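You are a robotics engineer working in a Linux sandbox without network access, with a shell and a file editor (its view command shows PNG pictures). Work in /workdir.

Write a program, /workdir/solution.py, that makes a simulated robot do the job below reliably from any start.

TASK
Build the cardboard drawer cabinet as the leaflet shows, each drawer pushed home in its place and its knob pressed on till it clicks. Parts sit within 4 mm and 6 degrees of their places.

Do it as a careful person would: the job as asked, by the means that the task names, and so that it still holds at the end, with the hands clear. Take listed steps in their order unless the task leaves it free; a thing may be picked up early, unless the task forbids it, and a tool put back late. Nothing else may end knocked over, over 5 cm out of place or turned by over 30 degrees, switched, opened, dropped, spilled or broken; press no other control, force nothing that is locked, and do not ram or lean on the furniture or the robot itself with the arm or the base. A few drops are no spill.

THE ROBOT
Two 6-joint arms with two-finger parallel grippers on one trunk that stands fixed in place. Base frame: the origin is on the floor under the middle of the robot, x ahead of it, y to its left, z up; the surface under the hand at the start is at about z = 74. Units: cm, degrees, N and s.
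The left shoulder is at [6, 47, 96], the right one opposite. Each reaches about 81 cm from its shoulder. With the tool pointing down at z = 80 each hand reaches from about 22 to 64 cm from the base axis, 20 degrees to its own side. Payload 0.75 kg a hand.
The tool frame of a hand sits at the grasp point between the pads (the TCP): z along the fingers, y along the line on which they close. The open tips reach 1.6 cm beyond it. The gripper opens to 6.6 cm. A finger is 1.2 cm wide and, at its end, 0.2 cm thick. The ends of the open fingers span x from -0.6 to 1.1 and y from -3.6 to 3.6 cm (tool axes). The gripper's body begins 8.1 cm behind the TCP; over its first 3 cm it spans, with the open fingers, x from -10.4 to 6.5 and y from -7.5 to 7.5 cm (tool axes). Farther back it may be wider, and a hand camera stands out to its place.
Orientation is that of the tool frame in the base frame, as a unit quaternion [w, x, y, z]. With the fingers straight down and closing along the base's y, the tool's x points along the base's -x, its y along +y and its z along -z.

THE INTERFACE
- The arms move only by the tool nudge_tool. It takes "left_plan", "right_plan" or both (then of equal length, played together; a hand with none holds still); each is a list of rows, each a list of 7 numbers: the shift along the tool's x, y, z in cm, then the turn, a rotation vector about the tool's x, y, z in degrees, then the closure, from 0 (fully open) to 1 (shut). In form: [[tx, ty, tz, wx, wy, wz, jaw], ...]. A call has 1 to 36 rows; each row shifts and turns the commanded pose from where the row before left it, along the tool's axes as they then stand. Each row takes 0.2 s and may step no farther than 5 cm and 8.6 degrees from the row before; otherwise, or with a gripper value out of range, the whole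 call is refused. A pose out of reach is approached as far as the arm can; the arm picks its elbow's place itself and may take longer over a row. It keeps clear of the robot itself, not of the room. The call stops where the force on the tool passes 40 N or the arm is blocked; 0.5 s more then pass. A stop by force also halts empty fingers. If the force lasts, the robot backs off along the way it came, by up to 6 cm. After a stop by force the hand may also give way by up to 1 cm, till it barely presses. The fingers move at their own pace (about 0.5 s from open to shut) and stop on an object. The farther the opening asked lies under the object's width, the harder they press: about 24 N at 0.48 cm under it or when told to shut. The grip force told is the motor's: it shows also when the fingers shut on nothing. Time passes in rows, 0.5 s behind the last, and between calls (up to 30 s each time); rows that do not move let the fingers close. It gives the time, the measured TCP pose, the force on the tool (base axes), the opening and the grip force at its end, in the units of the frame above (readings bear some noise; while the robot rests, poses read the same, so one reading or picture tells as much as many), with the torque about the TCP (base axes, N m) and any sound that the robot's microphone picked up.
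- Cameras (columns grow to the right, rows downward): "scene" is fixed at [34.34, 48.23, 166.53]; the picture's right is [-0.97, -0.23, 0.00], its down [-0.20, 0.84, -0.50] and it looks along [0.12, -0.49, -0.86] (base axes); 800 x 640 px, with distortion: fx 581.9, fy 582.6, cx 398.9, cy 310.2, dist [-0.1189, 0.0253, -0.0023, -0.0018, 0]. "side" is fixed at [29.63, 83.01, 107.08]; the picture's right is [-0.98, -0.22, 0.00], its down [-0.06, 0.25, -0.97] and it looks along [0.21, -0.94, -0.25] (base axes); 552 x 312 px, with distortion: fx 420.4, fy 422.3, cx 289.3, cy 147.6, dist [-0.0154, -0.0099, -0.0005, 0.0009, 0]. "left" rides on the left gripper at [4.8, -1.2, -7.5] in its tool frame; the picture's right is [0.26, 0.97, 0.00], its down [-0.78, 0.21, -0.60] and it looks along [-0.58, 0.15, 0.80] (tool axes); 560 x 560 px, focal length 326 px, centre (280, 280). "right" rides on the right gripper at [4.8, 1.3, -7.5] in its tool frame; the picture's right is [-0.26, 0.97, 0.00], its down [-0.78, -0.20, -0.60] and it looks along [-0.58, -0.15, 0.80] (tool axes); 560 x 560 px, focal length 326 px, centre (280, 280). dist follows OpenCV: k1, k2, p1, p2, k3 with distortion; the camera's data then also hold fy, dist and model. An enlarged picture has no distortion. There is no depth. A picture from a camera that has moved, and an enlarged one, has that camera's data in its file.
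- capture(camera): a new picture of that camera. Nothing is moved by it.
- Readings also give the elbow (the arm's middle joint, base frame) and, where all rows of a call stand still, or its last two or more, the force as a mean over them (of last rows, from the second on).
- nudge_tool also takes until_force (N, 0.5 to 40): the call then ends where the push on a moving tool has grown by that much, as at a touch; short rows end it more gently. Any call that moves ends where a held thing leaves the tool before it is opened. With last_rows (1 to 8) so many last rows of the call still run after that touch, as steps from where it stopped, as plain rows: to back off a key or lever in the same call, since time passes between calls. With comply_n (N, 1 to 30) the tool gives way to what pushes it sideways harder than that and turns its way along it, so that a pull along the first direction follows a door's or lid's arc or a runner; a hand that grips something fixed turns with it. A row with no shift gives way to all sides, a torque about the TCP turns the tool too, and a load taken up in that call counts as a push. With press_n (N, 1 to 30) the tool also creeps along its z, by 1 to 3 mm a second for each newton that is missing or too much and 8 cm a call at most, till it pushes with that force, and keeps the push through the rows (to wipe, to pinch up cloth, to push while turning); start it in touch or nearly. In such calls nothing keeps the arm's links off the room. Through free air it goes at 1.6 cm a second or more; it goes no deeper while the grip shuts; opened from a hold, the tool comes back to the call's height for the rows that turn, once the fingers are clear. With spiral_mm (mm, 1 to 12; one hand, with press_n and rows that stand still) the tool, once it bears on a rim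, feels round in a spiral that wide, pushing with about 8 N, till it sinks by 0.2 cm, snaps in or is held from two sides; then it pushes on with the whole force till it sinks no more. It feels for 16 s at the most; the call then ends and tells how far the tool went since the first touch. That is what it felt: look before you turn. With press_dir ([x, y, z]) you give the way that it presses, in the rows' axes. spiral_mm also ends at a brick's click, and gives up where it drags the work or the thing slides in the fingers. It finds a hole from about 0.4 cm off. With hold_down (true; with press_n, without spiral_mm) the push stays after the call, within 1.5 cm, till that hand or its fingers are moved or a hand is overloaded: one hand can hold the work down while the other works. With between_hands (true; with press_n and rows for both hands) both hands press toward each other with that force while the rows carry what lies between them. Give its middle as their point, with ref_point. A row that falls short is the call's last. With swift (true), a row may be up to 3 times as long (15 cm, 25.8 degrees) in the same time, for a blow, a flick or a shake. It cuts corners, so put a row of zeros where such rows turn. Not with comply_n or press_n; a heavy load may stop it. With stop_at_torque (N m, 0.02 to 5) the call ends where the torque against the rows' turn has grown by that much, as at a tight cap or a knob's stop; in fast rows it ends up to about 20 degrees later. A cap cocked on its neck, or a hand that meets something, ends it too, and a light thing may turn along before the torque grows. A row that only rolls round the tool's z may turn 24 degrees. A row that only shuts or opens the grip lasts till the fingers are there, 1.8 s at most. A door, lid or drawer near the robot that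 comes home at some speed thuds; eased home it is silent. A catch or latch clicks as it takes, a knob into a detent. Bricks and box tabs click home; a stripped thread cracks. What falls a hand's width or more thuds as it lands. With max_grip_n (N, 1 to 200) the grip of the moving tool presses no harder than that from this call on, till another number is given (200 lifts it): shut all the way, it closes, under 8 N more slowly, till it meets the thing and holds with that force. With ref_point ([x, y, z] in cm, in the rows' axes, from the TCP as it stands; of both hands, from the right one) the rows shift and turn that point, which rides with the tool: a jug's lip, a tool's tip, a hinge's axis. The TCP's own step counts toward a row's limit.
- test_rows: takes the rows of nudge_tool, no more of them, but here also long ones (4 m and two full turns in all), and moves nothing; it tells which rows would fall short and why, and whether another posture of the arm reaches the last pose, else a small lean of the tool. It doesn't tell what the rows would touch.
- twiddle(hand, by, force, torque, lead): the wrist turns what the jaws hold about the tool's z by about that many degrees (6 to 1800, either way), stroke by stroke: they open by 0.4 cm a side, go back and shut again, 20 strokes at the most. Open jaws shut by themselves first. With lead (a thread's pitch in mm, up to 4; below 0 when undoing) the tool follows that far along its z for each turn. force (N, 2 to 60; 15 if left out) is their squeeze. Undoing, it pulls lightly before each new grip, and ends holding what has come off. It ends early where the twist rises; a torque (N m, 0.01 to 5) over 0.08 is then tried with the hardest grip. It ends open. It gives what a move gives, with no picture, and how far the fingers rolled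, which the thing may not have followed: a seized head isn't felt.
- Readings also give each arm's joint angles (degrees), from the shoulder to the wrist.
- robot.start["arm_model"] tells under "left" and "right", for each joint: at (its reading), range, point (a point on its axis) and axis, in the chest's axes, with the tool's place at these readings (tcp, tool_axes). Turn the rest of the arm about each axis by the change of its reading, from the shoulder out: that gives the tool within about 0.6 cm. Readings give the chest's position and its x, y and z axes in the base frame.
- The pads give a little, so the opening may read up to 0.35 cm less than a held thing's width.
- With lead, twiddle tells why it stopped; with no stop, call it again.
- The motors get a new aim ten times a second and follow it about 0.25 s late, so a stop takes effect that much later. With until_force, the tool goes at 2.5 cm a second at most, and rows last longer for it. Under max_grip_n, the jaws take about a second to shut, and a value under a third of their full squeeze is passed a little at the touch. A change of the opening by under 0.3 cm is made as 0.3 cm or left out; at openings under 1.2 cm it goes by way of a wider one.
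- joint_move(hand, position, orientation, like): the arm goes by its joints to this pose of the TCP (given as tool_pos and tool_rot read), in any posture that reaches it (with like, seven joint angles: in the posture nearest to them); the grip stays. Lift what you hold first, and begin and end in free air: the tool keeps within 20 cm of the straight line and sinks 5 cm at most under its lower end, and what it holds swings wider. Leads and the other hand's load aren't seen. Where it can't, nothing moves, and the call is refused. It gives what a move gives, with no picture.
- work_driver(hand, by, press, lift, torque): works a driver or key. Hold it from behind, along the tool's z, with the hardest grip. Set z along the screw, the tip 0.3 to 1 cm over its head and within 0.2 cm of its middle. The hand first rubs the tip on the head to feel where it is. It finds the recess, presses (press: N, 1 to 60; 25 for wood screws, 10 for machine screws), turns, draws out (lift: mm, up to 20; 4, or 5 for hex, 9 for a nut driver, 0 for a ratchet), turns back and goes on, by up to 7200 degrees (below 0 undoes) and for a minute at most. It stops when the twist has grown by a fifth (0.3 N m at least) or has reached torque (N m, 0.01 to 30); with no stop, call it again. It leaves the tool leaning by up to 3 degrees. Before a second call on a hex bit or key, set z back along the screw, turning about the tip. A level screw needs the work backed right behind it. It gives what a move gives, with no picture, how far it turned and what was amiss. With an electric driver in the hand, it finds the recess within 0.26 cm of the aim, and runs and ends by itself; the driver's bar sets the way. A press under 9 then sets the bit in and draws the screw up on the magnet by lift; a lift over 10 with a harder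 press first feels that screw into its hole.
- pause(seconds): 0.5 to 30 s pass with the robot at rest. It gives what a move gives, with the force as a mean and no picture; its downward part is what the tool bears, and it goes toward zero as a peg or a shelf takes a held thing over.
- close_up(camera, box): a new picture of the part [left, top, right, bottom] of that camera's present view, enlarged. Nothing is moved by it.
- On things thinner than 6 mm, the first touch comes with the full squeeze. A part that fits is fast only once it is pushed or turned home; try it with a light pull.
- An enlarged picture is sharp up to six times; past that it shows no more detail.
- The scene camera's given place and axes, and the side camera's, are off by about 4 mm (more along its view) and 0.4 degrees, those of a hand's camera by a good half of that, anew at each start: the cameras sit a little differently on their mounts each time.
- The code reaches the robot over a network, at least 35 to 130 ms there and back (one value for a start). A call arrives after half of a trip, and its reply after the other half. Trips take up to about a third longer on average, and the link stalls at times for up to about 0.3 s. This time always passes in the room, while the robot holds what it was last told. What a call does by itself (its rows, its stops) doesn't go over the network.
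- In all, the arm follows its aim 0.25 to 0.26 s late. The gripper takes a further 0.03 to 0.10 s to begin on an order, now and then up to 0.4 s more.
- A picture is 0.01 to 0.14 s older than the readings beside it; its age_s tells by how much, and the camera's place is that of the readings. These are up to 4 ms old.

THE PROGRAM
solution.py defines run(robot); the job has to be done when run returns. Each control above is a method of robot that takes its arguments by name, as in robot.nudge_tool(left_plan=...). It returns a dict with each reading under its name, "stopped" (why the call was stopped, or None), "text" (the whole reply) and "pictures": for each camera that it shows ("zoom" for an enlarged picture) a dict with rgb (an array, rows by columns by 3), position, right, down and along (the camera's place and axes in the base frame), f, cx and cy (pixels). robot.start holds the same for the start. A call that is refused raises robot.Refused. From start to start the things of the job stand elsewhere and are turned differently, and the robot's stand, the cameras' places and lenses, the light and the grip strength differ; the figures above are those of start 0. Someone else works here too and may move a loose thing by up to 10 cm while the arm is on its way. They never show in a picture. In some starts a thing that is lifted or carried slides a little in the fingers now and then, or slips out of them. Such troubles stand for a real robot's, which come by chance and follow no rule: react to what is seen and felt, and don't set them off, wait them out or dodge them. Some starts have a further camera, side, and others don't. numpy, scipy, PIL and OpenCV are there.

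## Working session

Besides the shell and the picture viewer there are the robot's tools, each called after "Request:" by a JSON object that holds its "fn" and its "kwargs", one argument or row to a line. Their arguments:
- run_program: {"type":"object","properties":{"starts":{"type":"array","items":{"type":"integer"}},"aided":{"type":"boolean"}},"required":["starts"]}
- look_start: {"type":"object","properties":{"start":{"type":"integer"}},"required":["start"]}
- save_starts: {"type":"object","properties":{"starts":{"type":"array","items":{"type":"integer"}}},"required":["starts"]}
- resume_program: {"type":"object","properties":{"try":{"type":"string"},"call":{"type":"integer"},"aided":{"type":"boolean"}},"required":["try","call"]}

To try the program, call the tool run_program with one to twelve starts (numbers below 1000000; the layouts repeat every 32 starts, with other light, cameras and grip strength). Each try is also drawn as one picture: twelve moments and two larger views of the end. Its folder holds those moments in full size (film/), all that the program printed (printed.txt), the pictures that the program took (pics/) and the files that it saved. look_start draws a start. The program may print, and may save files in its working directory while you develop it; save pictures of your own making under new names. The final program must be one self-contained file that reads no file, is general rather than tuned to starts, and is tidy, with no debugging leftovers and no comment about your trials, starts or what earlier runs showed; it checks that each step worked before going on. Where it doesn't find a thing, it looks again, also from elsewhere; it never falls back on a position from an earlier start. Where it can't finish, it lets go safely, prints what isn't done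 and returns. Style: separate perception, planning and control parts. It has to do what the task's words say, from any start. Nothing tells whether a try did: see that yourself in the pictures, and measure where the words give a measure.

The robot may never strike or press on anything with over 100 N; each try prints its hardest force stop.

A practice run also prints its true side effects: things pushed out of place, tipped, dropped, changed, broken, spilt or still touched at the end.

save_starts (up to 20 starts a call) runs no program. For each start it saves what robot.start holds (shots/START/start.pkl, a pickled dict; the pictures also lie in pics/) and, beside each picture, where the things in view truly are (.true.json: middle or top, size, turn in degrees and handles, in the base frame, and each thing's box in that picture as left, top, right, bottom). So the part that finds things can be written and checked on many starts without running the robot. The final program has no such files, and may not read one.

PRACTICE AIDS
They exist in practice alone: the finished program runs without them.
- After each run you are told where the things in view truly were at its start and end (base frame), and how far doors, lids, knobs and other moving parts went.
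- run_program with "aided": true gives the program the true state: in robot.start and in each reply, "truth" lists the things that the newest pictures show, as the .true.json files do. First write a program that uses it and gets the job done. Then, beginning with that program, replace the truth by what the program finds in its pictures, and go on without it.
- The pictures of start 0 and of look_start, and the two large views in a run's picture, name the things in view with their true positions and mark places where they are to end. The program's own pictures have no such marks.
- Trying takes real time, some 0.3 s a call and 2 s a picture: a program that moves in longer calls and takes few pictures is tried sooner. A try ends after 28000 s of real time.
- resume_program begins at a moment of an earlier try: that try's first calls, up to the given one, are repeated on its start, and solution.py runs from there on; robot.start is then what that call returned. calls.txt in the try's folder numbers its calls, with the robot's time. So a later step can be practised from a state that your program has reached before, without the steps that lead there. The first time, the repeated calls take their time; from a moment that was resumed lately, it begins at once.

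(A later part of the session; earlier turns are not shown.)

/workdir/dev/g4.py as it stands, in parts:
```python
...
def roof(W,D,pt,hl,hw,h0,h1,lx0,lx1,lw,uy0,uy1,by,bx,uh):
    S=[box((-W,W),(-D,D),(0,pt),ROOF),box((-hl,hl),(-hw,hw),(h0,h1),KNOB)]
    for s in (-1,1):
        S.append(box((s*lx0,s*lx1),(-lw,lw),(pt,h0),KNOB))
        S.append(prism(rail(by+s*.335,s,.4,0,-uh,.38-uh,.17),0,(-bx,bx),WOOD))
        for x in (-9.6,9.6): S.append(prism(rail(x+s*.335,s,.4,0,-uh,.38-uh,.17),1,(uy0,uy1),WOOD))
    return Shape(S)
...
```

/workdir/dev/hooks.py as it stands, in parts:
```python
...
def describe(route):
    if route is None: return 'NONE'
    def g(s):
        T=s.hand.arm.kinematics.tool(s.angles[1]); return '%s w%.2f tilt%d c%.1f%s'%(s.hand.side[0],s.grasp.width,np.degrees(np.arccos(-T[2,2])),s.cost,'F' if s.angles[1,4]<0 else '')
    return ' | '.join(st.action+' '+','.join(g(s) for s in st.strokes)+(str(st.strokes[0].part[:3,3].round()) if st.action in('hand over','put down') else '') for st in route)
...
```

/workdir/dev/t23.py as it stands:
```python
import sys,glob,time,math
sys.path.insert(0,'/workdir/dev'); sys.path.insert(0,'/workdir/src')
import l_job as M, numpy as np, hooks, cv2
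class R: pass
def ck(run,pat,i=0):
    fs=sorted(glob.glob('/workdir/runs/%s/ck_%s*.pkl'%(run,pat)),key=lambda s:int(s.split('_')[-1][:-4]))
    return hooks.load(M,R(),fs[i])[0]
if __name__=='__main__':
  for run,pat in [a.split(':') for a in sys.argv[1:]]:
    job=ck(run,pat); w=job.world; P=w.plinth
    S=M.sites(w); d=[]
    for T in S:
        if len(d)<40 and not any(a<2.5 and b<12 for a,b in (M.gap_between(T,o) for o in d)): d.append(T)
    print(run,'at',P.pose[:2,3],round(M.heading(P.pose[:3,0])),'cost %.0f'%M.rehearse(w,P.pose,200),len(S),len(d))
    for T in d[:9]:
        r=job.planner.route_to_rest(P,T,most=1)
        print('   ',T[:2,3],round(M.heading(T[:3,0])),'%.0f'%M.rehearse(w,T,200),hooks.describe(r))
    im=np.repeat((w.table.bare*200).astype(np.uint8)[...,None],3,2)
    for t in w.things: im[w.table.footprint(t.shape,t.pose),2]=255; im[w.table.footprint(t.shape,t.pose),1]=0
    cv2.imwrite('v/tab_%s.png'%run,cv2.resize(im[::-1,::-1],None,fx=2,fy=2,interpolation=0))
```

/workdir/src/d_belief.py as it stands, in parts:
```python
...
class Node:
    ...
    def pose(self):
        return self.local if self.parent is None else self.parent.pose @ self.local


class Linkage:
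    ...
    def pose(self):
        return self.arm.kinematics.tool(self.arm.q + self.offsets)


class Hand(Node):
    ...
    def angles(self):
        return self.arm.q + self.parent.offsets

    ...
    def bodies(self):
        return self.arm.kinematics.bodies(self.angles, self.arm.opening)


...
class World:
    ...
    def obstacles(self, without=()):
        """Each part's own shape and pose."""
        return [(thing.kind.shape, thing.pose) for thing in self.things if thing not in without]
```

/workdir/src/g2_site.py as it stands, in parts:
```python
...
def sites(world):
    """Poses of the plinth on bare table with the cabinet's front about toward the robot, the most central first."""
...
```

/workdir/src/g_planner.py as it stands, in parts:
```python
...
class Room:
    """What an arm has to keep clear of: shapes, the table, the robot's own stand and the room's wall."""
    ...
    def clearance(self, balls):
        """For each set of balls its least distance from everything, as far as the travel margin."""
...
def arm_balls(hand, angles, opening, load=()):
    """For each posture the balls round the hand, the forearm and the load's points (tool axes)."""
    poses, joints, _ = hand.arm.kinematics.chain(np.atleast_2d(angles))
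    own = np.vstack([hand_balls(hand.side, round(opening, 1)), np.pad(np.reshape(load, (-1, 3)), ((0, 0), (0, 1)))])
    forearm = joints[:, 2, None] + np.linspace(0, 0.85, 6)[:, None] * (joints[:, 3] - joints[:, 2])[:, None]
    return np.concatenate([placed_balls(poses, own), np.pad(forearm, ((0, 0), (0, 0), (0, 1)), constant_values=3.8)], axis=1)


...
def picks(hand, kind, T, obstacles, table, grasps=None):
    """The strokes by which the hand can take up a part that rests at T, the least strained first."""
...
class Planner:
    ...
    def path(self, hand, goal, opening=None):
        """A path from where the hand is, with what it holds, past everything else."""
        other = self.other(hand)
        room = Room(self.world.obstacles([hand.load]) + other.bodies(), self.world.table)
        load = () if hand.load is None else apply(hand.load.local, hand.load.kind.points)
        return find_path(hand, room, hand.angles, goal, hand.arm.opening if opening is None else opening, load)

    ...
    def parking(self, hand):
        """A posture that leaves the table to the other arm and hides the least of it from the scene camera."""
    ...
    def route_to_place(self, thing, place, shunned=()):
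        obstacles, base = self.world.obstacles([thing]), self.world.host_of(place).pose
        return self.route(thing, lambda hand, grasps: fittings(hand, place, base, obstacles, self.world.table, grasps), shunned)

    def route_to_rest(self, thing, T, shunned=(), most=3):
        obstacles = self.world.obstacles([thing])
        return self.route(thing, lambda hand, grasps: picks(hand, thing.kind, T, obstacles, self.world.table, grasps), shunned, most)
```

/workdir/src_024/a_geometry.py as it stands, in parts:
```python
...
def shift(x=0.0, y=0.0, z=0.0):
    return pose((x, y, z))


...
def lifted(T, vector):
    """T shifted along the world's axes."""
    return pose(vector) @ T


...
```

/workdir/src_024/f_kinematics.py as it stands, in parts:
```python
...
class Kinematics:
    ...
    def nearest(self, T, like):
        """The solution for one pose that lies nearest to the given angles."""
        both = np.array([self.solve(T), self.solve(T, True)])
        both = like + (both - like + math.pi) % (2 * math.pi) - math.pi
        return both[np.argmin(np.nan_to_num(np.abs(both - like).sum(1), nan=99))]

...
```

```bash
cd /workdir; cat > dev/t24.py <<'EOF'
from t23 import *
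job=ck('025_start2','set_out'); w=job.world; P=w.plinth; S=M.sites(w); ob=w.obstacles([P])
for T in S[:1]: t=time.time(); print(T[:2,3],hooks.describe(job.planner.route_to_rest(P,T,most=3)),time.time()-t)
job=ck('025_start13','roof',1); w=job.world; roof=[t for t in w.things if t.kind is M.ROOF][0]; h=w.hands['left']
s=next(M.picks(h,M.ROOF,roof.pose,w.obstacles([roof]),w.table))
other=job.planner.other(h)
print(h.pose[:3,3],h.pose[:3,2],np.degrees(s.angles[0]))
for q in (h.angles,s.angles[0]):
    b=M.arm_balls(h,q,6.6)
    print([(t.kind.name,round(float(M.Room([(t.kind.shape,t.pose)],None).clearance(b)[0]),2)) for t in w.things if M.Room([(t.kind.shape,t.pose)],None).clearance(b)[0]<2],M.Room([],w.table).clearance(b),M.Room(other.bodies(),None).clearance(b))
print(h.arm.opening,job.planner.path(h,s.angles[0],6.6), job.planner.path(h,job.planner.parking(h),6.6))
EOF
cd dev; OMP_NUM_THREADS=1 python t24.py; cd ..; awk '$1>=418' runs/025_start13/moves.txt | cut -c1-150;  awk '/^== upper wall 4/{n++} n==1' runs/025_start13/log.txt | grep -E "route|watcher \[|SETB|==" | cut -c1-130 | head
```

```text
[52. -5.] pick r w1.49 tilt39 c1.1 | put down r w1.49 tilt39 c1.0,l w1.49 tilt29 c0.8[44. -2. 74.] | put down l w1.49 tilt29 c0.6,r w1.49 tilt30 c0.4[44. -2. 74.] | fit r w1.49 tilt29 c0.7 2.0526773929595947
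[45.8  -9.49 88.56] [ 0.82 -0.3  -0.48] [-36.46  16.73 114.31  -0.01  48.95  53.16]
[('wall', 1.56)] [2.] [2.]
[] [2.] [2.]
2.37 [array([-1.18,  0.78,  1.17,  1.24,  0.76, -1.59]), array([-0.64,  0.29,  2.  , -0.  ,  0.85,  0.93])] [array([-1.18,  0.78,  1.17,  1.24,  0.76, -1.59]), array([ 0.52, -0.66,  2.02,  0.  ,  1.43,  0.  ])]
420 left n 1 q [-63.1  64.4  40.1  64.7  40.3 -76.5] dq [-0.  -0.3  0.5 -0.3  0.1  0. ] lead [ 0.1 -1.3 -0.7  0.3  0.1 -0.2] at [ 49.  -12.   86.9] F 
421 left n 9 q [-66.2  53.8  58.   72.1  40.6 -87.7] dq [ -3.1 -10.6  18.    7.5   0.3 -11.1] lead [-0.1 -2.5  0.1  0.4  0.  -0.3] at [ 44.8 -10.4  88
426 right n 15 q [  4.5 -38.7 116.6  -0.5  82.5  -2. ] dq [ -4.4 -68.3  24.6 -63.2  11.3  85.2] lead [ 0.4  0.2  0.  -0.4  0.3  0.3] at [ 27.9 -45.4 1
== upper wall 4 t=502 call=381 real=1512
  route pick l w0.60 tilt61 c1.2F | fit l w0.60 tilt59 c1.8 0.4s
  route fit l w0.60 tilt59 c1.9 1.5s
    watcher ['right', 'left'] [ 47. -32.  94.]
== roof t=553 call=425 real=1605
  route pick l w1.34 tilt0 c0.0 | put down l w1.34 tilt0 c0.2,r w1.34 tilt29 c0.3[36. -0. 75.] | fit r w1.34 tilt30 c0.3 0.4s
!! SETBACK the left arm finds no way t=562 call=426
== roof t=562 call=426 real=1617
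  route pick l w1.34 tilt10 c0.1 | put down l w1.34 tilt9 c0.1,r w1.34 tilt29 c0.3[36. -0. 75.] | fit r w1.34 tilt30 c0.3 0.2s
!! SETBACK the left arm finds no way t=562 call=426
```

```bash
cd /workdir; cat > dev/t24.py <<'EOF'
from t23 import *
job=ck('025_start13','roof',1); w=job.world; roof=[t for t in w.things if t.kind is M.ROOF][0]; h=w.hands['left']
r=job.planner.route_to_place(roof,[p for p in M.LEAFLET if p.kind is M.ROOF][0],job.shunned); s=r[0].strokes[0]
print(np.degrees(s.angles[0]),s.grasp.opening)
room=M.Room(w.obstacles()+w.hands['right'].bodies(),w.table)
for o in (2.4,3.14,6.6):
    t=time.time(); print(o,room.clearance(M.arm_balls(h,[h.angles,s.angles[0]],o)),job.planner.path(h,s.angles[0],o) is not None,time.time()-t)
    print([round(float(room.clearance(M.arm_balls(h,h.arm.kinematics.nearest(M.lifted(h.pose@M.shift(z=-b),(0,0,u)),h.angles),o))[0]),2) for b,u in ((0,1),(0,2),(0,4),(1,0),(2,0),(4,2),(4,0))])
EOF
cd dev; OMP_NUM_THREADS=1 python t24.py
```

```text
[-36.46  16.73 114.31  -0.01  48.95  53.16] 3.14
2.4 [0.85 2.  ] False 2.3492431640625
[0.81, 1.11, 2.0, 0.82, 1.04, 2.0, 2.0]
3.14 [1.2 2. ] False 2.0822110176086426
[1.16, 1.16, 2.0, 1.17, 1.18, 2.0, 2.0]
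6.6 [1.56 2.  ] True 0.03003716468811035
[1.55, 1.76, 2.0, 1.78, 2.0, 2.0, 2.0]
```

```bash
cd /workdir; f(){ awk "/^== $2/{n++} n==1{print} n==1&&/TRUTH/{exit}" runs/$1/log.txt | grep -E "route|advanced|watcher \[|SETB|shut|STOP" | sed 's/ 0\. *\]/]/; s/asked.*//' | cut -c1-${3:-120}; }; f 025_start11 "red drawer"; f 025_start11 "yellow drawer" | head -12; echo; f 025_start25 "red drawer"; echo; f 025_start25 roof; awk '$1>=460&&$1<=467' runs/025_start25/moves.txt | cut -c1-190
```

```text
  route pick r w0.48 tilt0 c0.1 | put down r w0.48 tilt0 c0.0,l w0.48 tilt0 c0.0[31. -1. 82.] | fit l w0.48 tilt90 c0.2F
    shut 0.38 of 0.48 off [-0.09  0.    0.03]
  route put down r w0.48 tilt0 c0.0,l w0.48 tilt0 c0.0[31. -1. 82.] | fit l w0.48 tilt90 c0.2F 1.7s
  route pick l w0.48 tilt0 c0.0 | fit l w0.48 tilt90 c0.2F 0.6s
    shut 0.36 of 0.48 off [ 0.11  0.   -0.05]
  route fit l w0.48 tilt90 c0.2F 0.5s
    watcher ['right', 'left'] [ 34. -13.  97.]
   advanced to [-0.23 -7.65  0.22 ] turn [-0.  -0.3  1.2] short 4.91 
   advanced to [-0.1  -7.13  0.24 ] turn [-0.3 -0.   3.8] short 4.50 
   advanced to [ 0.05 -6.04  0.32 ] turn [ 0.   0.1 -0.5] short 3.26 
   advanced to [-0.17 -4.95  0.31 ] turn [-0.5  0.2 -0.1] short 2.18 
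   advanced to [-0.14 -2.56  0.35 ] turn [ 0.2  0.3 -0.2] short -0.22 
  route pick r w0.48 tilt39 c1.5 | fit r w0.48 tilt90 c2.6 0.8s
    shut 0.34 of 0.48 off [-0.03  0.    0.01]
  route fit r w0.48 tilt88 c2.5 0.6s
    watcher ['left', 'right'] [49. 13. 96.]
   advanced to [-0.27 -7.68  0.43 ] turn [-0.8  1.7  0.8] short 4.95 
   advanced to [-0.43 -7.58  0.53 ] turn [-0.8  1.6  3.3] short 4.96 
   advanced to [-0.63 -7.56  0.37 ] turn [-0.8  2.4  4.8] short 4.99 
   advanced to [-0.72 -7.29  0.22 ] turn [-0.3  1.6  7.5] short 4.81 
   advanced to [ 0.19 -6.93  0.63 ] turn [-0.4  0.8  0.2] short 4.15 
   advanced to [-0.35 -6.72  0.8  ] turn [-0.2  0.3  1.8] short 4.01 
   advanced to [-0.35 -5.02  0.7  ] turn [-0.7  0.   2.5] short 2.36 
   advanced to [-0.22 -2.36  0.73 ] turn [0.8 0.6 1.3] short -0.34 

  route pick r w0.48 tilt37 c1.1 | fit r w0.48 tilt71 c2.4F 0.7s
    shut 0.35 of 0.48 off [-0.08 -0.    0.01]
  route put down r w0.48 tilt36 c1.0,l w0.48 tilt0 c0.0[32. -0. 82.] | fit l w0.48 tilt90 c0.2F 1.0s
  route pick l w0.48 tilt0 c0.0 | fit l w0.48 tilt90 c0.2F 1.9s
    shut 0.35 of 0.48 off [0.24 0.   0.47]
  route fit l w0.48 tilt87 c0.2F 0.5s
    watcher ['right', 'left'] [ 40. -15. 102.]
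   advanced to [-0.39 -7.36  0.42 ] turn [ 0.9 -1.   1. ] short 4.65 
   advanced to [ 0.09 -6.46  0.72 ] turn [ 2.7 -0.1 -0.8] short 3.82 
   advanced to [ 0.09 -5.6   1.08 ] turn [ 5.  -1.6 -1. ] short 3.07 
   advanced to [-0.34 -4.52  0.32 ] turn [ 3.1 -0.4  0.5] short 1.88 
   advanced to [-0.34 -2.69 -0.28 ] turn [-2.1 -0.2  0.7] short 0.01 
!! SETBACK the red drawer does not sit in its place t=1184 call=863

  route pick l w1.34 tilt11 c0.1 | put down l w1.34 tilt10 c0.1,r w1.34 tilt0 c0.0[36. -4. 75.] | fit r w1.34 tilt0 c0.0
    shut 1.30 of 1.34 off [-0.04  0.   -0.06]
  route put down l w1.34 tilt9 c0.1,r w1.34 tilt0 c0.0[36. -4. 75.] | fit r w1.34 tilt0 c0.0 0.2s
   t=667 left STOP stopped in row 2 (left hand): the force on the tool passed its limit at 40 N (the readings are from a
!! SETBACK the left arm was stopped: stopped in row 2 (left hand): the force on the tool passed its limit at 40 N (the r
460 right n 10 q [  4.3 -39.5 116.7   1.4  83.7   2.7] dq [-23.6 -22.5 -22.4 -36.4  58.3  40.1] lead [ 0.3 -0.  -0.7 -0.4  0.5  0.3] at [ 27.2 -44.9 110.8] F [1.2, 1.4, -1.2]
461 left n 12 q [-59.   48.3  54.7  -0.4  69.3  22. ] dq [-27.9  28.8 -60.4  10.5  25.7 -50.4] lead [-0.2  0.   0.4  0.4 -0.4 -0.6] at [35.9 -3.  85. ] F [-4.5, 7.1, -0.1]
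465 left n 9 q [-58.9  50.7  58.4  -1.3  61.4  22.5] dq [-0.   2.9  2.9 -0.7 -7.3  0.4] lead [-0.2  2.1  1.6 -0.3 -1.8  0.4] at [36.  -3.4 80.9] F [-7.2, 13.3, 25.6]
466 left n 2 q [-59.   50.8  58.3  -1.1  61.3  22.3] dq [-0.1  0.1 -0.2  0.1 -0.1 -0.2] lead [-0.  -0.1  0.1  0.  -0.1 -0.1] at [36.  -3.5 80.9] F [-0.4, -0.6, 2.7]
467 left n 13 q [-59.1  49.8  56.4  -1.7  67.1  23.1] dq [-0.1 -1.  -1.9 -0.6  5.8  0.8] lead [-0.1  0.3 -0.   0.2 -0.6 -0.1] at [35.3 -3.  82.6] F [-3.0, 6.6, 0.9]
```

```bash
cd /workdir; wc -l src/*.py; cp -r src src_025; cat src/k2_fitting.py
```

```text
   235 src/a_geometry.py
   260 src/b_parts.py
   279 src/c_edges.py
   272 src/d_belief.py
   261 src/e1_search.py
   199 src/e2_eyes.py
   113 src/e_search.py
    94 src/f_kinematics.py
    81 src/g2_site.py
   452 src/g_planner.py
   175 src/h_control.py
   117 src/i_motion.py
   146 src/j_scout.py
   323 src/k2_fitting.py
   134 src/k_skills.py
   144 src/l_job.py
  3285 total
from k_skills import *  # dev

# =============================================================================
# Control, part 5: fitting the parts into the cabinet
# =============================================================================

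# How far (x, y, z, degrees) a part can be from its place and yet be seated. A drawer may still have to be pushed home.
SEATED = {BACK: (0.36, 1.0, 0.36, 6.5), WALL: (0.36, 0.65, 0.36, 4.5), DECK: (0.4, 0.45, 0.33, 4.0), ROOF: (0.8, 1.3, 0.28, 4.0)}
SEATED |= {kind: (0.4, 5.4, 0.38, 4.5) for kind in DRAWERS.values()}
HOLDING_FORCE, PRESSING_FORCES = 14.0, (3, 5, 7, 9, 11, 13, 15)


class Insertion:
    """A held part on its way into its place. Points are shifts from that place, in its host's axes."""

    def __init__(self, thing, place, host, stroke, cameras):
        self.thing, self.place, self.host, self.stroke, self.cameras = thing, place, host, stroke, cameras
        self.hand = stroke.hand
        self.look, self.gate, self.release = np.array(stroke.entry[1:])
        self.way = np.rint(unit(self.release - self.gate))
        ahead = apply(stroke.part, thing.kind.points) @ self.way
        self.front = thing.kind.points[ahead > ahead.max() - 0.5].mean(0)

    @property
    def direction(self):
        return self.host.pose[:3, :3] @ self.way

    @property
    def gauge(self):
        """What counts when aiming: where the part's leading end is across the way."""
        return gauge(apply(self.thing.local, self.front), np.clip(0.7 * self.thing.shape.radius, 1.5, 6), self.direction @ self.hand.pose[:3, :3])

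    def tool_at(self, point):
        return self.host.pose @ pose(point) @ self.stroke.part @ inverse(self.thing.local)

    def miss(self, point):
        """The shift that would bring the part's leading end to the point."""
        return point + apply(self.stroke.part - inverse(self.host.pose) @ self.thing.pose, self.front)

    def across(self, shift):
        return shift - (shift @ self.way) * self.way

    def short_of(self, point):
        """How far the part, or one end of it, is still short of the point."""
        points = self.thing.kind.points
        return np.max((apply(pose(point) @ self.stroke.part, points) - apply(inverse(self.host.pose) @ self.thing.pose, points)) @ self.way)


class Skills(Handling):
    def look_at_work(self, cameras, *things):
        """New views of the things, with the cabinet's frame measured in them."""
        world = self.world
        views = self.eyes.shots(cameras, things)
        found = [self.eyes.measure(views, world.plinth, shifting_leeway(world.plinth))]
        found += [self.eyes.measure(views, part, 4 * play_of(part)) for part in world.frame()]
        if found[0] is False and not any(found):
            world.plinth.misses += 1
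            raise Setback("the cabinet is not where it was")
        return views

    def compare(self, hand, host, cameras, slide=0.04, swing=0.5):
        """Measures the held part and what it goes onto in the same pictures."""
        hand.load.loosen(grip_doubt(hand.load, slide, swing, 0.4 * swing))
        views = self.look_at_work(cameras, hand.load, host)
        if host.kind in DRAWERS.values():
            self.eyes.measure(views, host, 4 * play_of(host))
        if not self.measure_load(hand, views):
            self.study_load(hand)

    def post_watcher(self, stroke, thing, T):
        """Brings the other hand to where it sees a part at T, at the stroke's end; returns the cameras to work with."""
        watcher = self.planner.other(stroke.hand)
        angles = self.planner.watching(watcher, stroke, thing, T)
        if angles is not None and (np.abs(angles - watcher.angles).max() < DEG or self.motion.try_to_go(watcher, angles, FULL_OPENING)):
            return [watcher.side, stroke.hand.side]
        self.motion.park(watcher)
        return [stroke.hand.side, *self.eyes.fixed]

    def line_up(self, thing, place, stroke):
        """Brings the part before its place, on a stroke for the way that it really lies in the fingers."""
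        hand, world, host = stroke.hand, self.world, self.world.host_of(place)
        for _ in range(3):
            self.motion.go(hand, stroke.angles[0])
            cameras = self.post_watcher(stroke, thing, host.pose @ pose(stroke.entry[2]) @ stroke.part)
            self.compare(hand, host, cameras + self.eyes.fixed, 0.1, 1.2)
            held = replace(hand.grasp, pose=inverse(thing.local))
            strokes = list(itertools.islice(fittings(hand, place, host.pose, world.obstacles([thing]), world.table, [held]), 12))
            if not strokes:
                break
            stroke = min(strokes, key=lambda stroke: stroke.cost + 3 * np.abs(stroke.angles[0] - hand.angles).max())
            distance, angle = gap_between(hand.pose, hand.arm.kinematics.tool(stroke.angles[0]))
            if distance < 2.5 and angle < 12:
                return Insertion(thing, place, host, stroke, cameras)
        raise Setback(f"the {thing.kind.name} does not go in as it is held")

    def aim(self, insertion, point, within=0.07):
        """Brings the part to a point in free air, and looks again as long as that takes more than a small correction."""
        hand = insertion.hand
        for _ in range(3):
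            self.compare(hand, insertion.host, insertion.cameras)
            T, front = insertion.tool_at(point()), apply(insertion.thing.local, insertion.front)
            astray = np.linalg.norm(np.cross(apply(T, front) - apply(hand.pose, front), insertion.direction))
            self.motion.reach(hand, T, within, insertion.gauge)
            if astray < 4 * within:
                break

    def advance(self, insertion, point):
        """Moves the part, sideways first, on to a point, touching as it may, and measures where it has got to."""
        sideways = insertion.across(insertion.miss(point))
        first = [insertion.tool_at(point - 0.8 * (insertion.miss(point) - sideways))] if np.linalg.norm(sideways) > 0.15 else []
        self.motion.glide(insertion.hand, *first, insertion.tool_at(point), pace=0.12, free=False)
        self.world.jostle([insertion.host])
        self.compare(insertion.hand, insertion.host, insertion.cameras + ["scene"], 0.12, 2.0)

    def work_in(self, insertion, point, slack=0.3, tries=3):
        """Advances the part to a point. Where it is caught, it is eased back toward its way and a little beyond. Returns whether it got there."""
        ease = np.zeros(3)
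        for n in range(tries):
            self.advance(insertion, point + ease + 0.2 * n * insertion.way)
            if insertion.miss(point) @ insertion.way < slack:
                return True
            ease = np.clip(ease + 0.6 * insertion.across(insertion.miss(point)), -0.35, 0.35)
        return False

    def lean_of_back(self):
        """How far the back's top edge stands off its line."""
        back = self.world.part_at("back")
        corners = apply(back.local, back.shape.vertices)
        return Y * (corners[corners[:, 2] > UPPER_FLOOR, 1].mean() - BACK_LINE)

    def lower(self, insertion):
        """Sets a wall or the back into its slot. Once well between the rails, it sinks home by itself when let go."""
        gate, release = insertion.gate, insertion.release
        self.aim(insertion, lambda: gate)
        if not self.work_in(insertion, gate - 1.05 * Z, 0.35):
            return False
        self.work_in(insertion, release - 0.12 * Z, 0.4, 2)
        return insertion.short_of(release) < gate[2] - 0.7

    def cover(self, insertion):
        """Sets the deck or the roof on the walls. The roof first catches the back's top edge and then sets it upright."""
        gate, release, is_roof = insertion.gate, insertion.release, insertion.thing.kind is ROOF
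        self.aim(insertion, lambda: gate + is_roof * self.lean_of_back())
        if not self.work_in(insertion, gate - 0.95 * Z + is_roof * self.lean_of_back()):
            return False
        self.work_in(insertion, release - 0.12 * Z, 0.3, 2)
        return insertion.short_of(release) < 0.45

    def slide(self, insertion):
        """Guides a drawer between its rails, a little above the floor, and sets it down part of the way in."""
        gate, release = insertion.gate, insertion.release
        self.aim(insertion, lambda: gate)
        self.aim(insertion, lambda: gate + (0, 1.0, -0.1))
        if not all(self.work_in(insertion, gate + (0, depth, -0.15)) for depth in (2.0, 2.9, 4.2)):
            return False
        self.advance(insertion, release + 0.15 * Z)
        return insertion.short_of(release) < 1.2

    def press(self, insertion):
        """Puts a knob on its peg and, with the cabinet held down, presses it till it snaps home."""
        hand, gate, link = insertion.hand, insertion.gate, insertion.hand.arm.link
        snaps = link.snaps
        self.aim(insertion, lambda: gate - 0.4 * Y)
        for _ in range(5):
            self.aim(insertion, lambda: gate, 0.04)
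            self.advance(insertion, -0.2 * Y)
            if link.snaps > snaps or insertion.short_of(insertion.release) < PEG_LENGTH - 0.15:
                break
            self.motion.glide(hand, insertion.tool_at(gate - 0.2 * Y), pace=0.12, free=False)
        else:
            return False
        if link.snaps == snaps:
            with self.holding_down(insertion), self.motion.pushing(hand, apply(insertion.thing.local, insertion.front)) as push:
                for force in PRESSING_FORCES:
                    if not push(force * insertion.direction) or link.snaps > snaps:
                        break
            insertion.cameras = self.post_watcher(insertion.stroke, insertion.thing, insertion.thing.pose) if link.snaps == snaps else [hand.side]
        return link.snaps > snaps

    @contextlib.contextmanager
    def holding_down(self, insertion):
        """Lets the other hand's shut fingers press on the front of the roof."""
        hand, roof = self.planner.other(insertion.hand), self.world.part_at("roof")
        stroke = self.planner.holding(hand, roof, insertion.stroke, insertion.thing.middle)
        if stroke is None or not self.motion.try_to_go(hand, stroke.angles[0], 0.0):
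            raise Setback("the cabinet cannot be held down")
        self.look_at_work([hand.side], roof)
        T = roof.pose @ stroke.grasp.pose
        self.motion.glide(hand, lifted(T, 1.0 * Z))
        self.motion.glide(hand, lifted(T, -0.3 * Z), pace=0.1, free=False)
        try:
            with self.motion.pushing(hand, FINGERTIP) as push:
                if not all(push(-share * HOLDING_FORCE * Z) for share in (0.4, 1.0)):
                    raise Setback("the hand does not stay on the roof")
                yield
        finally:
            self.motion.glide(hand, lifted(hand.pose, 1.5 * Z), hand.arm.kinematics.tool(stroke.angles[0]), free=False)

    def withdraw(self, insertion):
        """Takes the part straight back out."""
        hand, inside = insertion.hand, (insertion.release - insertion.gate) @ insertion.way - insertion.short_of(insertion.release)
        self.motion.glide(hand, lifted(hand.pose, -(max(inside, 0) + 0.5) * insertion.direction), pace=0.15, free=False)

    def leave(self, insertion):
        insertion.thing.detach(insertion.host, np.zeros((6, 6)))
        self.let_go(insertion.hand)
        self.back_off(insertion.hand)

    def fit(self, thing, place, stroke):
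        insertion = self.line_up(thing, place, stroke)
        hand, look, gate = insertion.hand, insertion.look, insertion.gate
        insert = {WALL: self.lower, BACK: self.lower, DECK: self.cover, ROOF: self.cover, KNOB: self.press}.get(thing.kind, self.slide)
        for _ in range(3):
            self.motion.glide(hand, insertion.tool_at(look), insertion.tool_at((look + gate) / 2))
            try:
                if insert(insertion):
                    break
            except Setback:
                self.withdraw(insertion)
                raise
            self.withdraw(insertion)
        else:
            raise Setback(f"the {thing.kind.name} does not go in")
        self.leave(insertion)
        self.inspect(thing, place, insertion.stroke.part, insertion.cameras)

    def inspect(self, thing, place, T, cameras):
        """Measures a part that was let go in the cabinet. It counts as built if it lies at T, or is a drawer on its way there."""
        world, host, middle = self.world, self.world.host_of(place), pose(thing.shape.middle)
        thing.place = None
        world.jostle([host])
        thing.reset(host, shift(y=((thing.local - T) @ middle)[1, 3]) @ T, carried(spread(0.12, 1.5), inverse(middle)))
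        leeway = carried(spread(0.6, 7), inverse(middle))
        found = self.eyes.measure(self.look_at_work(cameras + self.eyes.fixed, thing, host), thing, leeway)
        off = np.abs([*((thing.local - T) @ middle)[:3, 3], gap_between(T, thing.local)[1]])
        if thing.kind in SEATED and not (found and np.all(off < SEATED[thing.kind])):
            thing.detach(None, leeway / 9)
            thing.misses = 0 if found else 1
            raise Setback(f"the {place.name} does not sit in its place")
        thing.place, thing.firm = place, thing.kind in (WALL, KNOB)
        if thing.firm:
            thing.reset(host, T, np.zeros((6, 6)))
        world.rebuild()

    def push_home(self, drawer):
        """Pushes a drawer's front, with a fingertip on either side of its peg, till it is home and no farther."""
        world, place, host, short = self.world, drawer.place, drawer.parent, max(-offset_of(drawer)[1], 0.6)
        pushing = replace(place, entries=[[(0, -short - 3.5, 1.0), (0, -short - 2, 0), (0, -short - 1, 0), (0, 0, 0)]])
        options = [next(fittings(hand, pushing, host.pose, world.obstacles([drawer]), world.table, PUSHES), None) for hand in world.hands.values()]
        stroke = min(filter(None, options), key=lambda stroke: stroke.cost + np.abs(stroke.angles[0] - stroke.hand.angles).max(), default=None)
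        if stroke is None:
            raise Setback(f"no hand can push the {place.name} home")
        hand = stroke.hand

        def tool_at(point):
            return host.pose @ pose(point) @ place.pose @ stroke.grasp.pose

        def still_out():
            if not self.eyes.measure(self.look_at_work(cameras, drawer, host), drawer, 4 * play_of(drawer)):
                raise Setback(f"the {place.name} is not to be seen")
            return protrusion(drawer)

        self.motion.go(hand, stroke.angles[0], stroke.grasp.opening)
        cameras = self.post_watcher(stroke, drawer, drawer.pose)
        for point in pushing.entries[0][1:3]:
            still_out()
            self.motion.reach(hand, tool_at(point), 0.12)
        T = tool_at(-0.55 * Y)
        for _ in range(5):
            self.motion.glide(hand, T, pace=0.12, free=False)
            touched = (inverse(host.pose) @ hand.pose @ inverse(stroke.grasp.pose) - place.pose)[1, 3]
            drawer.local = shift(y=max(min(touched, 0) - offset_of(drawer)[1], 0)) @ drawer.local
            world.jostle([drawer])
            left = still_out()
            if left < 0.13:
                break
            T = lifted(hand.pose, (left - 0.03) * host.pose[:3, 1])
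        self.back_off(hand)
        self.inspect(drawer, place, place.pose, cameras)

    def straighten(self, roof):
        """Takes the roof by its handle and shifts it to its place, which also sets the back upright."""
        world, place = self.world, roof.place
        handles = [grasp for grasp in ROOF.grasps if grasp.pose[2, 3] > 2]
        options = [next(picks(hand, ROOF, roof.pose, world.obstacles([roof]), world.table, handles), None) for hand in world.hands.values()]
        stroke = min(filter(None, options), key=lambda stroke: stroke.cost, default=None)
        if stroke is None:
            raise Setback("no hand can take the roof's handle")
        hand, grasp = stroke.hand, stroke.grasp
        self.motion.go(hand, stroke.angles[0], grasp.opening)
        cameras = self.post_watcher(stroke, roof, roof.pose)
        for distance in (2.5, 0.0):
            self.look_at_work(cameras, roof)
            self.motion.reach(hand, roof.pose @ grasp.pose @ shift(z=-distance), 0.12)
        self.close_on(hand, roof, grasp)
        roof.place = None
        insertion = Insertion(roof, place, world.plinth, replace(stroke, part=place.pose, entry=place.entries[0]), cameras)
        self.compare(hand, world.plinth, cameras, 0.1, 1.2)
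        ease = 0.12 * Z
        for _ in range(4):
            self.advance(insertion, insertion.release + ease)
            miss = insertion.across(insertion.miss(insertion.release))
            if np.linalg.norm(miss) < 0.16:
                break
            ease = np.clip(ease + 0.8 * miss, -0.9, 0.9)
        self.motion.relax(hand)
        self.leave(insertion)
        self.inspect(roof, place, place.pose, cameras)

    def look_over(self):
        """Measures the frame and the drawers once more, from afar and from the front."""
        world, plinth = self.world, self.world.plinth
        drawers = [thing for thing in world.built() if thing.kind in DRAWERS.values()]
        self.scout.clear_view()
        world.jostle(drawers)
        for hand in world.hands.values():
            toward = heading(-plinth.pose[:3, 1]) + (-50 if hand.side == "left" else 50)
            angles = self.planner.viewpoint(hand, apply(plinth.pose, (0, -3, 8)), 28, (toward - 15, toward, toward + 15), (30, 40, 50))
            cameras = [hand.side] if angles is not None and self.motion.try_to_go(hand, angles) else []
            views = self.look_at_work(cameras + self.eyes.fixed, plinth, *world.frame())
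            for drawer in drawers:
                self.eyes.measure(views, drawer, 9 * play_of(drawer))
            self.motion.park(hand)
```

```bash
cd /workdir; cat src/h_control.py src/l_job.py
```

```text
from g2_site import *  # dev

# =============================================================================
# Control, part 1: driving one arm along joint paths
# =============================================================================

ROW_SHIFT, ROW_TURN, ROW_JOINT = 4.4, 7.6 * DEG, 11 * DEG
ROW_UNITS = np.array([1, 1, 1, DEG, DEG, DEG])
STIFFNESS = np.array([70, 265, 200, 30, 110, 10]) * 100  # of the joints, in N cm a radian
MOST_LEAD, LEAST_BEND = 6 * DEG, 2.5 * DEG
LEAST_STRETCH = 24.0  # with the wrist nearer to the waist's axis, the joints' lag says little of their friction


def read_pose(reply, side):
    w, x, y, z = reply[side + "_tool_rot"]
    return pose(reply[side + "_tool_pos"], Rotation.from_quat([x, y, z, w]).as_matrix())


def gauge(point=FINGERTIP, span=6.0, along=(0, 0, 0)):
    """Weighs a step of the tool by how far it moves a point and what lies within the span round it; a shift along a direction counts less."""
    weights = np.diag([1, 1, 1, span, span, span])
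    weights[:3, :3] -= 0.65 * np.outer(along, along)
    return weights @ step_map(shift(*point))


class Friction:
    """Learns for each joint how far its command has to lead it: a bias, plus a gap in the direction of travel."""

    def __init__(self):
        self.state = np.array([[0, -0.3, 0.1, 0, -0.2, 0], [0.1, 0.7, 0.4, 0.2, 0.25, 0.35]]).T * DEG
        self.doubt = np.array([np.diag([0.3, 0.12]) ** 2 * DEG**2] * 6)

    def lead(self, sense):
        return self.state[:, 0] + sense * self.state[:, 1]

    def travel(self, angle):
        self.doubt[:, 0, 0] += min(0.012 * angle, 0.4 * DEG) ** 2 + (0.02 * DEG) ** 2
        self.doubt[:, 1, 1] += min(0.002 * angle, 0.05 * DEG) ** 2

    def upset(self):
        """Allows for a change of load."""
        self.doubt[:, 0, 0] += (0.4 * DEG) ** 2

    def learn(self, joint, sense, lead):
        h = np.array([1, sense])
        gain = self.doubt[joint] @ h / (h @ self.doubt[joint] @ h + (0.03 * DEG) ** 2)
        self.state[joint] += gain * (lead - h @ self.state[joint])
        self.state[joint] = np.clip(self.state[joint], (-2.2 * DEG, 0.02 * DEG), (2.2 * DEG, 1.1 * DEG))
        self.doubt[joint] -= np.outer(gain, h @ self.doubt[joint])


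class Link:
    """Passes calls on to the robot, and counts the snaps that its microphone picks up."""

    def __init__(self, robot):
        self.robot, self.snaps = robot, 0

    def call(self, control, **arguments):
        reply = getattr(self.robot, control)(**arguments)
        self.snaps += any("heard" in line and ("snap" in line or "click" in line) for line in reply.get("text", "").splitlines())
        return reply


class Arm:
    """One arm. Joint angles here are those that the motors read."""

    def __init__(self, link, side):
        self.link, self.side = link, side
        self.kinematics = Kinematics(side, link.robot.start)
        self.friction = Friction()
        self.closure, self.adrift = 0.0, False
        self.take(link.robot.start)
        self.aim, self.sense = self.read, np.zeros(6)

    def take(self, reply):
        self.read, self.posture = read_pose(reply, self.side), reply[self.side + "_joint angles"]
        self.q = self.kinematics.refine(self.kinematics.from_reading(self.posture), self.read, reply[self.side + "_elbow"])
        self.stopped, self.fell_short = reply.get("stopped"), "out of reach" in reply.get("text", "")
        self.opening = reply[self.side + "_opening"]

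    def note(self, read):
        """Takes in a newer reading of the tool's pose alone."""
        self.read, self.q = read, self.kinematics.refine(self.q, read, None)

    def send(self, poses, **options):
        """Commands the poses, each in as few rows as it takes. After a stop or a row out of reach, the robot has changed its aim."""
        rows = []
        for T in poses:
            distance, angle = gap_between(self.aim, T)
            way = [blend(self.aim, T, share) for share in np.linspace(0, 1, 2 + int(max(distance / 4.9, angle / 8.4)))]
            rows += [[*map(float, step_between(A, B) / ROW_UNITS), float(self.closure)] for A, B in itertools.pairwise(way)]
            self.aim = T
        for first in range(0, len(rows), 36):
            self.take(self.link.call("nudge_tool", **{self.side + "_plan": rows[first : first + 36]}, **options))
            if self.stopped or self.fell_short:
                self.aim = self.read if self.stopped else self.kinematics.tool(self.q + self.friction.lead(self.sense))
                self.adrift = not self.stopped
                break

    def realign(self):
        """Tells the robot outright where to aim, since rows only say how that changes."""
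        x, y, z, w = Rotation.from_matrix(self.aim[:3, :3]).as_quat().tolist()
        with contextlib.suppress(self.link.robot.Refused):
            self.take(self.link.call("joint_move", hand=self.side, position=self.aim[:3, 3].tolist(), orientation=[w, x, y, z], like=list(self.posture)))
            self.adrift = False

    def timed(self, path, pace):
        """Points on a joint path, one a row, that start and end gently; pace is the share of the top speed."""
        fine = [path[:1]] + [np.linspace(a, b, 2 + int(np.abs(b - a).max() / DEG))[1:] for a, b in zip(path, path[1:])]
        fine = np.concatenate(fine)
        poses = self.kinematics.tool(fine)
        steps = step_between(poses[:-1], poses[1:])
        effort = np.max([np.linalg.norm(steps[:, :3], axis=1) / ROW_SHIFT, np.linalg.norm(steps[:, 3:], axis=1) / ROW_TURN, np.abs(np.diff(fine, axis=0)).max(1) / ROW_JOINT], axis=0)
        clock = np.concatenate([[0], np.cumsum(effort / pace + 1e-9)])
        speeds = np.ones(1)
        while speeds.sum() < clock[-1]:
            rows = np.arange(len(speeds) + 1)
            speeds = np.minimum(1, 0.4 * (1 + np.minimum(rows, rows[::-1])))
        marks = np.cumsum(speeds) / speeds.sum() * clock[-1]
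        return np.column_stack([np.interp(marks, clock, joint) for joint in fine.T])

    def follow(self, path, pace=1.0, free=True, **options):
        """Goes through the joint angles of the path. No row has a straight wrist, for that leaves its rolls open.
        In free air the arm's lag teaches the friction model."""
        before = self.q
        points = self.timed(np.array([before, *path]), 0.9 * pace)
        self.friction.travel(np.abs(points[-1] - before).sum())
        commands, last = [], before
        for q in points:
            self.sense = np.clip(self.sense + (q - last) / (0.015 * DEG), -1, 1)
            commands.append(q + self.friction.lead(self.sense))
            last = q
        commands = np.array(commands)
        straight = np.flatnonzero(np.abs(commands[:-1, 4]) < LEAST_BEND)
        commands[straight, 4] = np.copysign(LEAST_BEND, commands[straight, 4])
        self.send(self.kinematics.tool([*commands, commands[-1]]), **options)
        leads = commands[-1] - self.q
        if free and not (self.stopped or self.fell_short) and np.abs(leads).max() < MOST_LEAD and self.kinematics.stretch(self.q) > LEAST_STRETCH:
            for joint in np.flatnonzero(np.abs(self.sense) == 1):
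                stuck = abs(self.q[joint] - before[joint]) < 0.25 * abs(last[joint] - before[joint])
                self.friction.learn(joint, self.sense[joint], leads[joint] + stuck * self.sense[joint] * 0.08 * DEG)

    def settle(self, q, within, weights, tries=6):
        """Corrects the joints until the weighted miss is small enough; the longer that takes, the more is let pass."""
        for attempt in range(tries + 1):
            slopes = weights @ self.kinematics.jacobian(q)
            miss = np.linalg.norm(slopes @ (q - self.q))
            if miss < within * (1 + 0.3 * attempt) or attempt == tries:
                break
            matters = np.linalg.norm(slopes, axis=0) * np.abs(q - self.q) > 0.35 * miss
            self.follow([np.where(matters, q, self.q)])
            if self.stopped or self.fell_short:
                break
        return miss

    def torques_for(self, force, q, point):
        """The joints' torques for a force at a point of the tool. The waist is weak, so the force across the arm is kept within its means."""
        T = self.kinematics.tool(q)
        levers = (T[:3, :3] @ (step_map(shift(*point)) @ self.kinematics.jacobian(q))[:3]).T
        across = unit(levers[0])
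        for share in np.linspace(0, 1, 21):
            torques = levers @ (force - share * (force @ across) * across)
            if np.abs(torques / STIFFNESS).max() < MOST_LEAD:
                break
        return torques

    def bear(self, q, torques):
        """Commands the joints so far beyond q that they exert these torques if the arm is held there."""
        self.sense = np.clip(torques / 5, -1, 1)
        goal = self.kinematics.tool(q + self.friction.lead(self.sense) + torques / STIFFNESS)
        self.send([blend(self.aim, goal, share) for share in (1 / 3, 2 / 3, 1, 1)])

    def grip(self, opening, **options):
        self.closure = float(np.clip(1 - opening / FULL_OPENING, 0, 1))
        self.send([self.aim], **options)
from k2_fitting import *  # dev

# =============================================================================
# The job
# =============================================================================

ATTEMPTS, TOUCH_UPS = 14, 6


@dataclass
class Task:
    name: str
    action: object
    touch_up: bool = False


class Job:
    def __init__(self, robot):
        link = self.link = Link(robot)
        world = self.world = World({side: Arm(link, side) for side in ("left", "right")}, robot.start)
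        world.table = Table()
        self.eyes, self.planner = Eyes(link, world), Planner(world)
        self.motion = Motion(world, self.planner)
        self.scout = Scout(world, self.eyes, self.planner, self.motion)
        self.skills = Skills(world, self.eyes, self.planner, self.motion, self.scout)
        self.shunned, self.tries = [], collections.Counter()
        self.surveyed, self.tows, self.site, self.checked = False, 0, None, False

    def survey(self):
        self.scout.survey()
        self.surveyed = True

    def carry(self, thing, plan):
        """Follows the route that plan() gives, planned anew after each step, up to its last stroke, which it returns."""
        for _ in range(8):
            route = plan()
            if route is None:
                thing.misses += thing.loose
                raise Setback(f"there is no way to move the {thing.kind.name}")
            action, strokes = route[0].action, route[0].strokes
            if action == "fit":
                return strokes[0]
            with self.blaming(strokes[-1].grasp):
                if action == "pick":
                    self.skills.pick(thing, *strokes)
                elif action == "hand over":
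                    self.skills.hand_over(thing, *strokes)
                else:
                    self.skills.put_down(thing, strokes[0])
            if action == "pick" and not thing.certain:
                self.skills.tell_direction(strokes[0].hand)
        raise Setback(f"the {thing.kind.name} gets nowhere")

    @contextlib.contextmanager
    def blaming(self, grasp):
        """If what is done within fails, the grasp is less likely to be chosen again."""
        self.shunned.append(grasp)
        yield
        self.shunned.pop()

    def set_plinth(self):
        plinth = self.world.plinth
        if plinth.loose and self.tows < 2 and (tow := choose_tow(self.world)):
            self.skills.tow(plinth, *tow)
            self.tows += 1
        site = choose_site(self.world, self.planner)
        if site is None:
            raise Setback("there is no room to build in")
        if not plinth.loose or gap_between(site, plinth.pose)[0] > 1e-3:
            self.skills.put_down(plinth, self.carry(plinth, lambda: self.planner.route_to_rest(plinth, site, self.shunned)))
        self.site = site

    def part_for(self, place):
        """The part that is in a hand already, else the nearest one that can be brought to the place."""
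        world = self.world
        for hand in world.hands.values():
            if hand.load is not None and hand.load.kind is place.kind:
                return hand.load
            if hand.load is not None:
                self.skills.set_aside(hand)
        if not world.loose(place.kind):
            self.scout.hunt(place.kind)
        parts = sorted(world.loose(place.kind), key=lambda thing: np.linalg.norm(thing.middle - world.plinth.middle))
        return next((thing for thing in parts[:-1] if self.planner.route_to_place(thing, place, self.shunned)), parts[-1])

    def fill(self, place):
        thing = self.part_for(place)
        stroke = self.carry(thing, lambda: self.planner.route_to_place(thing, place, self.shunned))
        with self.blaming(stroke.hand.grasp):
            self.skills.fit(thing, place, stroke)

    def check(self):
        self.skills.look_over()
        self.checked = True

    def tasks(self):
        """What is still to be done as things now stand, the most pressing first."""
        world, skills, tasks = self.world, self.skills, []
        if not self.surveyed:
            return [Task("find the parts", self.survey), Task("build the cabinet", None)]
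        if self.site is None or (not world.built() and gap_between(self.site, world.plinth.pose)[0] > 3):
            tasks.append(Task("set out the plinth", self.set_plinth))
        empty = [place for place in LEAFLET if world.part_at(place.name) is None]
        for thing in world.built() if all(hand.load is None for hand in world.hands.values()) else ():
            if thing.kind in DRAWERS.values() and protrusion(thing) > 0.22:
                tasks.insert(0, Task(f"push the {thing.place.name} home", functools.partial(skills.push_home, thing), True))
            if thing.kind is ROOF and (not empty or empty[0].kind is DRAWERS["blue"]) and np.linalg.norm(offset_of(thing)[:2]) > (0.35 if empty else 0.25):
                tasks.append(Task("straighten the cabinet" if not empty else "straighten the roof", functools.partial(skills.straighten, thing), True))
        tasks += [Task(f"fit the {place.name}", functools.partial(self.fill, place)) for place in empty]
        return tasks if self.checked else tasks + [Task("check the cabinet", self.check)]

    def work(self):
        """Does one task after the other. A touch-up that keeps failing is left; any other task that does ends the work."""
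        while task := next((task for task in self.tasks() if not task.touch_up or self.tries[task.name] < TOUCH_UPS), None):
            if self.tries[task.name] == ATTEMPTS:
                break
            self.attempt(task.name, task.action)

    def attempt(self, name, action):
        self.tries[name] += 1
        self.checked = False
        try:
            if self.surveyed:
                self.scout.make_sure()
            action()
        except (Setback, self.link.robot.Refused) as setback:
            print(f"Could not {name} this time: {setback}")

    def wind_up(self):
        """Leaves the hands empty and clear, and says what is not done."""
        for hand in self.world.hands.values():
            with contextlib.suppress(Setback):
                if hand.load is not None:
                    self.skills.set_aside(hand)
            with contextlib.suppress(Setback):
                self.motion.park(hand)
        undone = [task.name for task in self.tasks()]
        print("Not done: " + ", ".join(undone) if undone else "The cabinet is built.")


def run(robot):
    job = Job(robot)
    job.work()
    job.wind_up()
```

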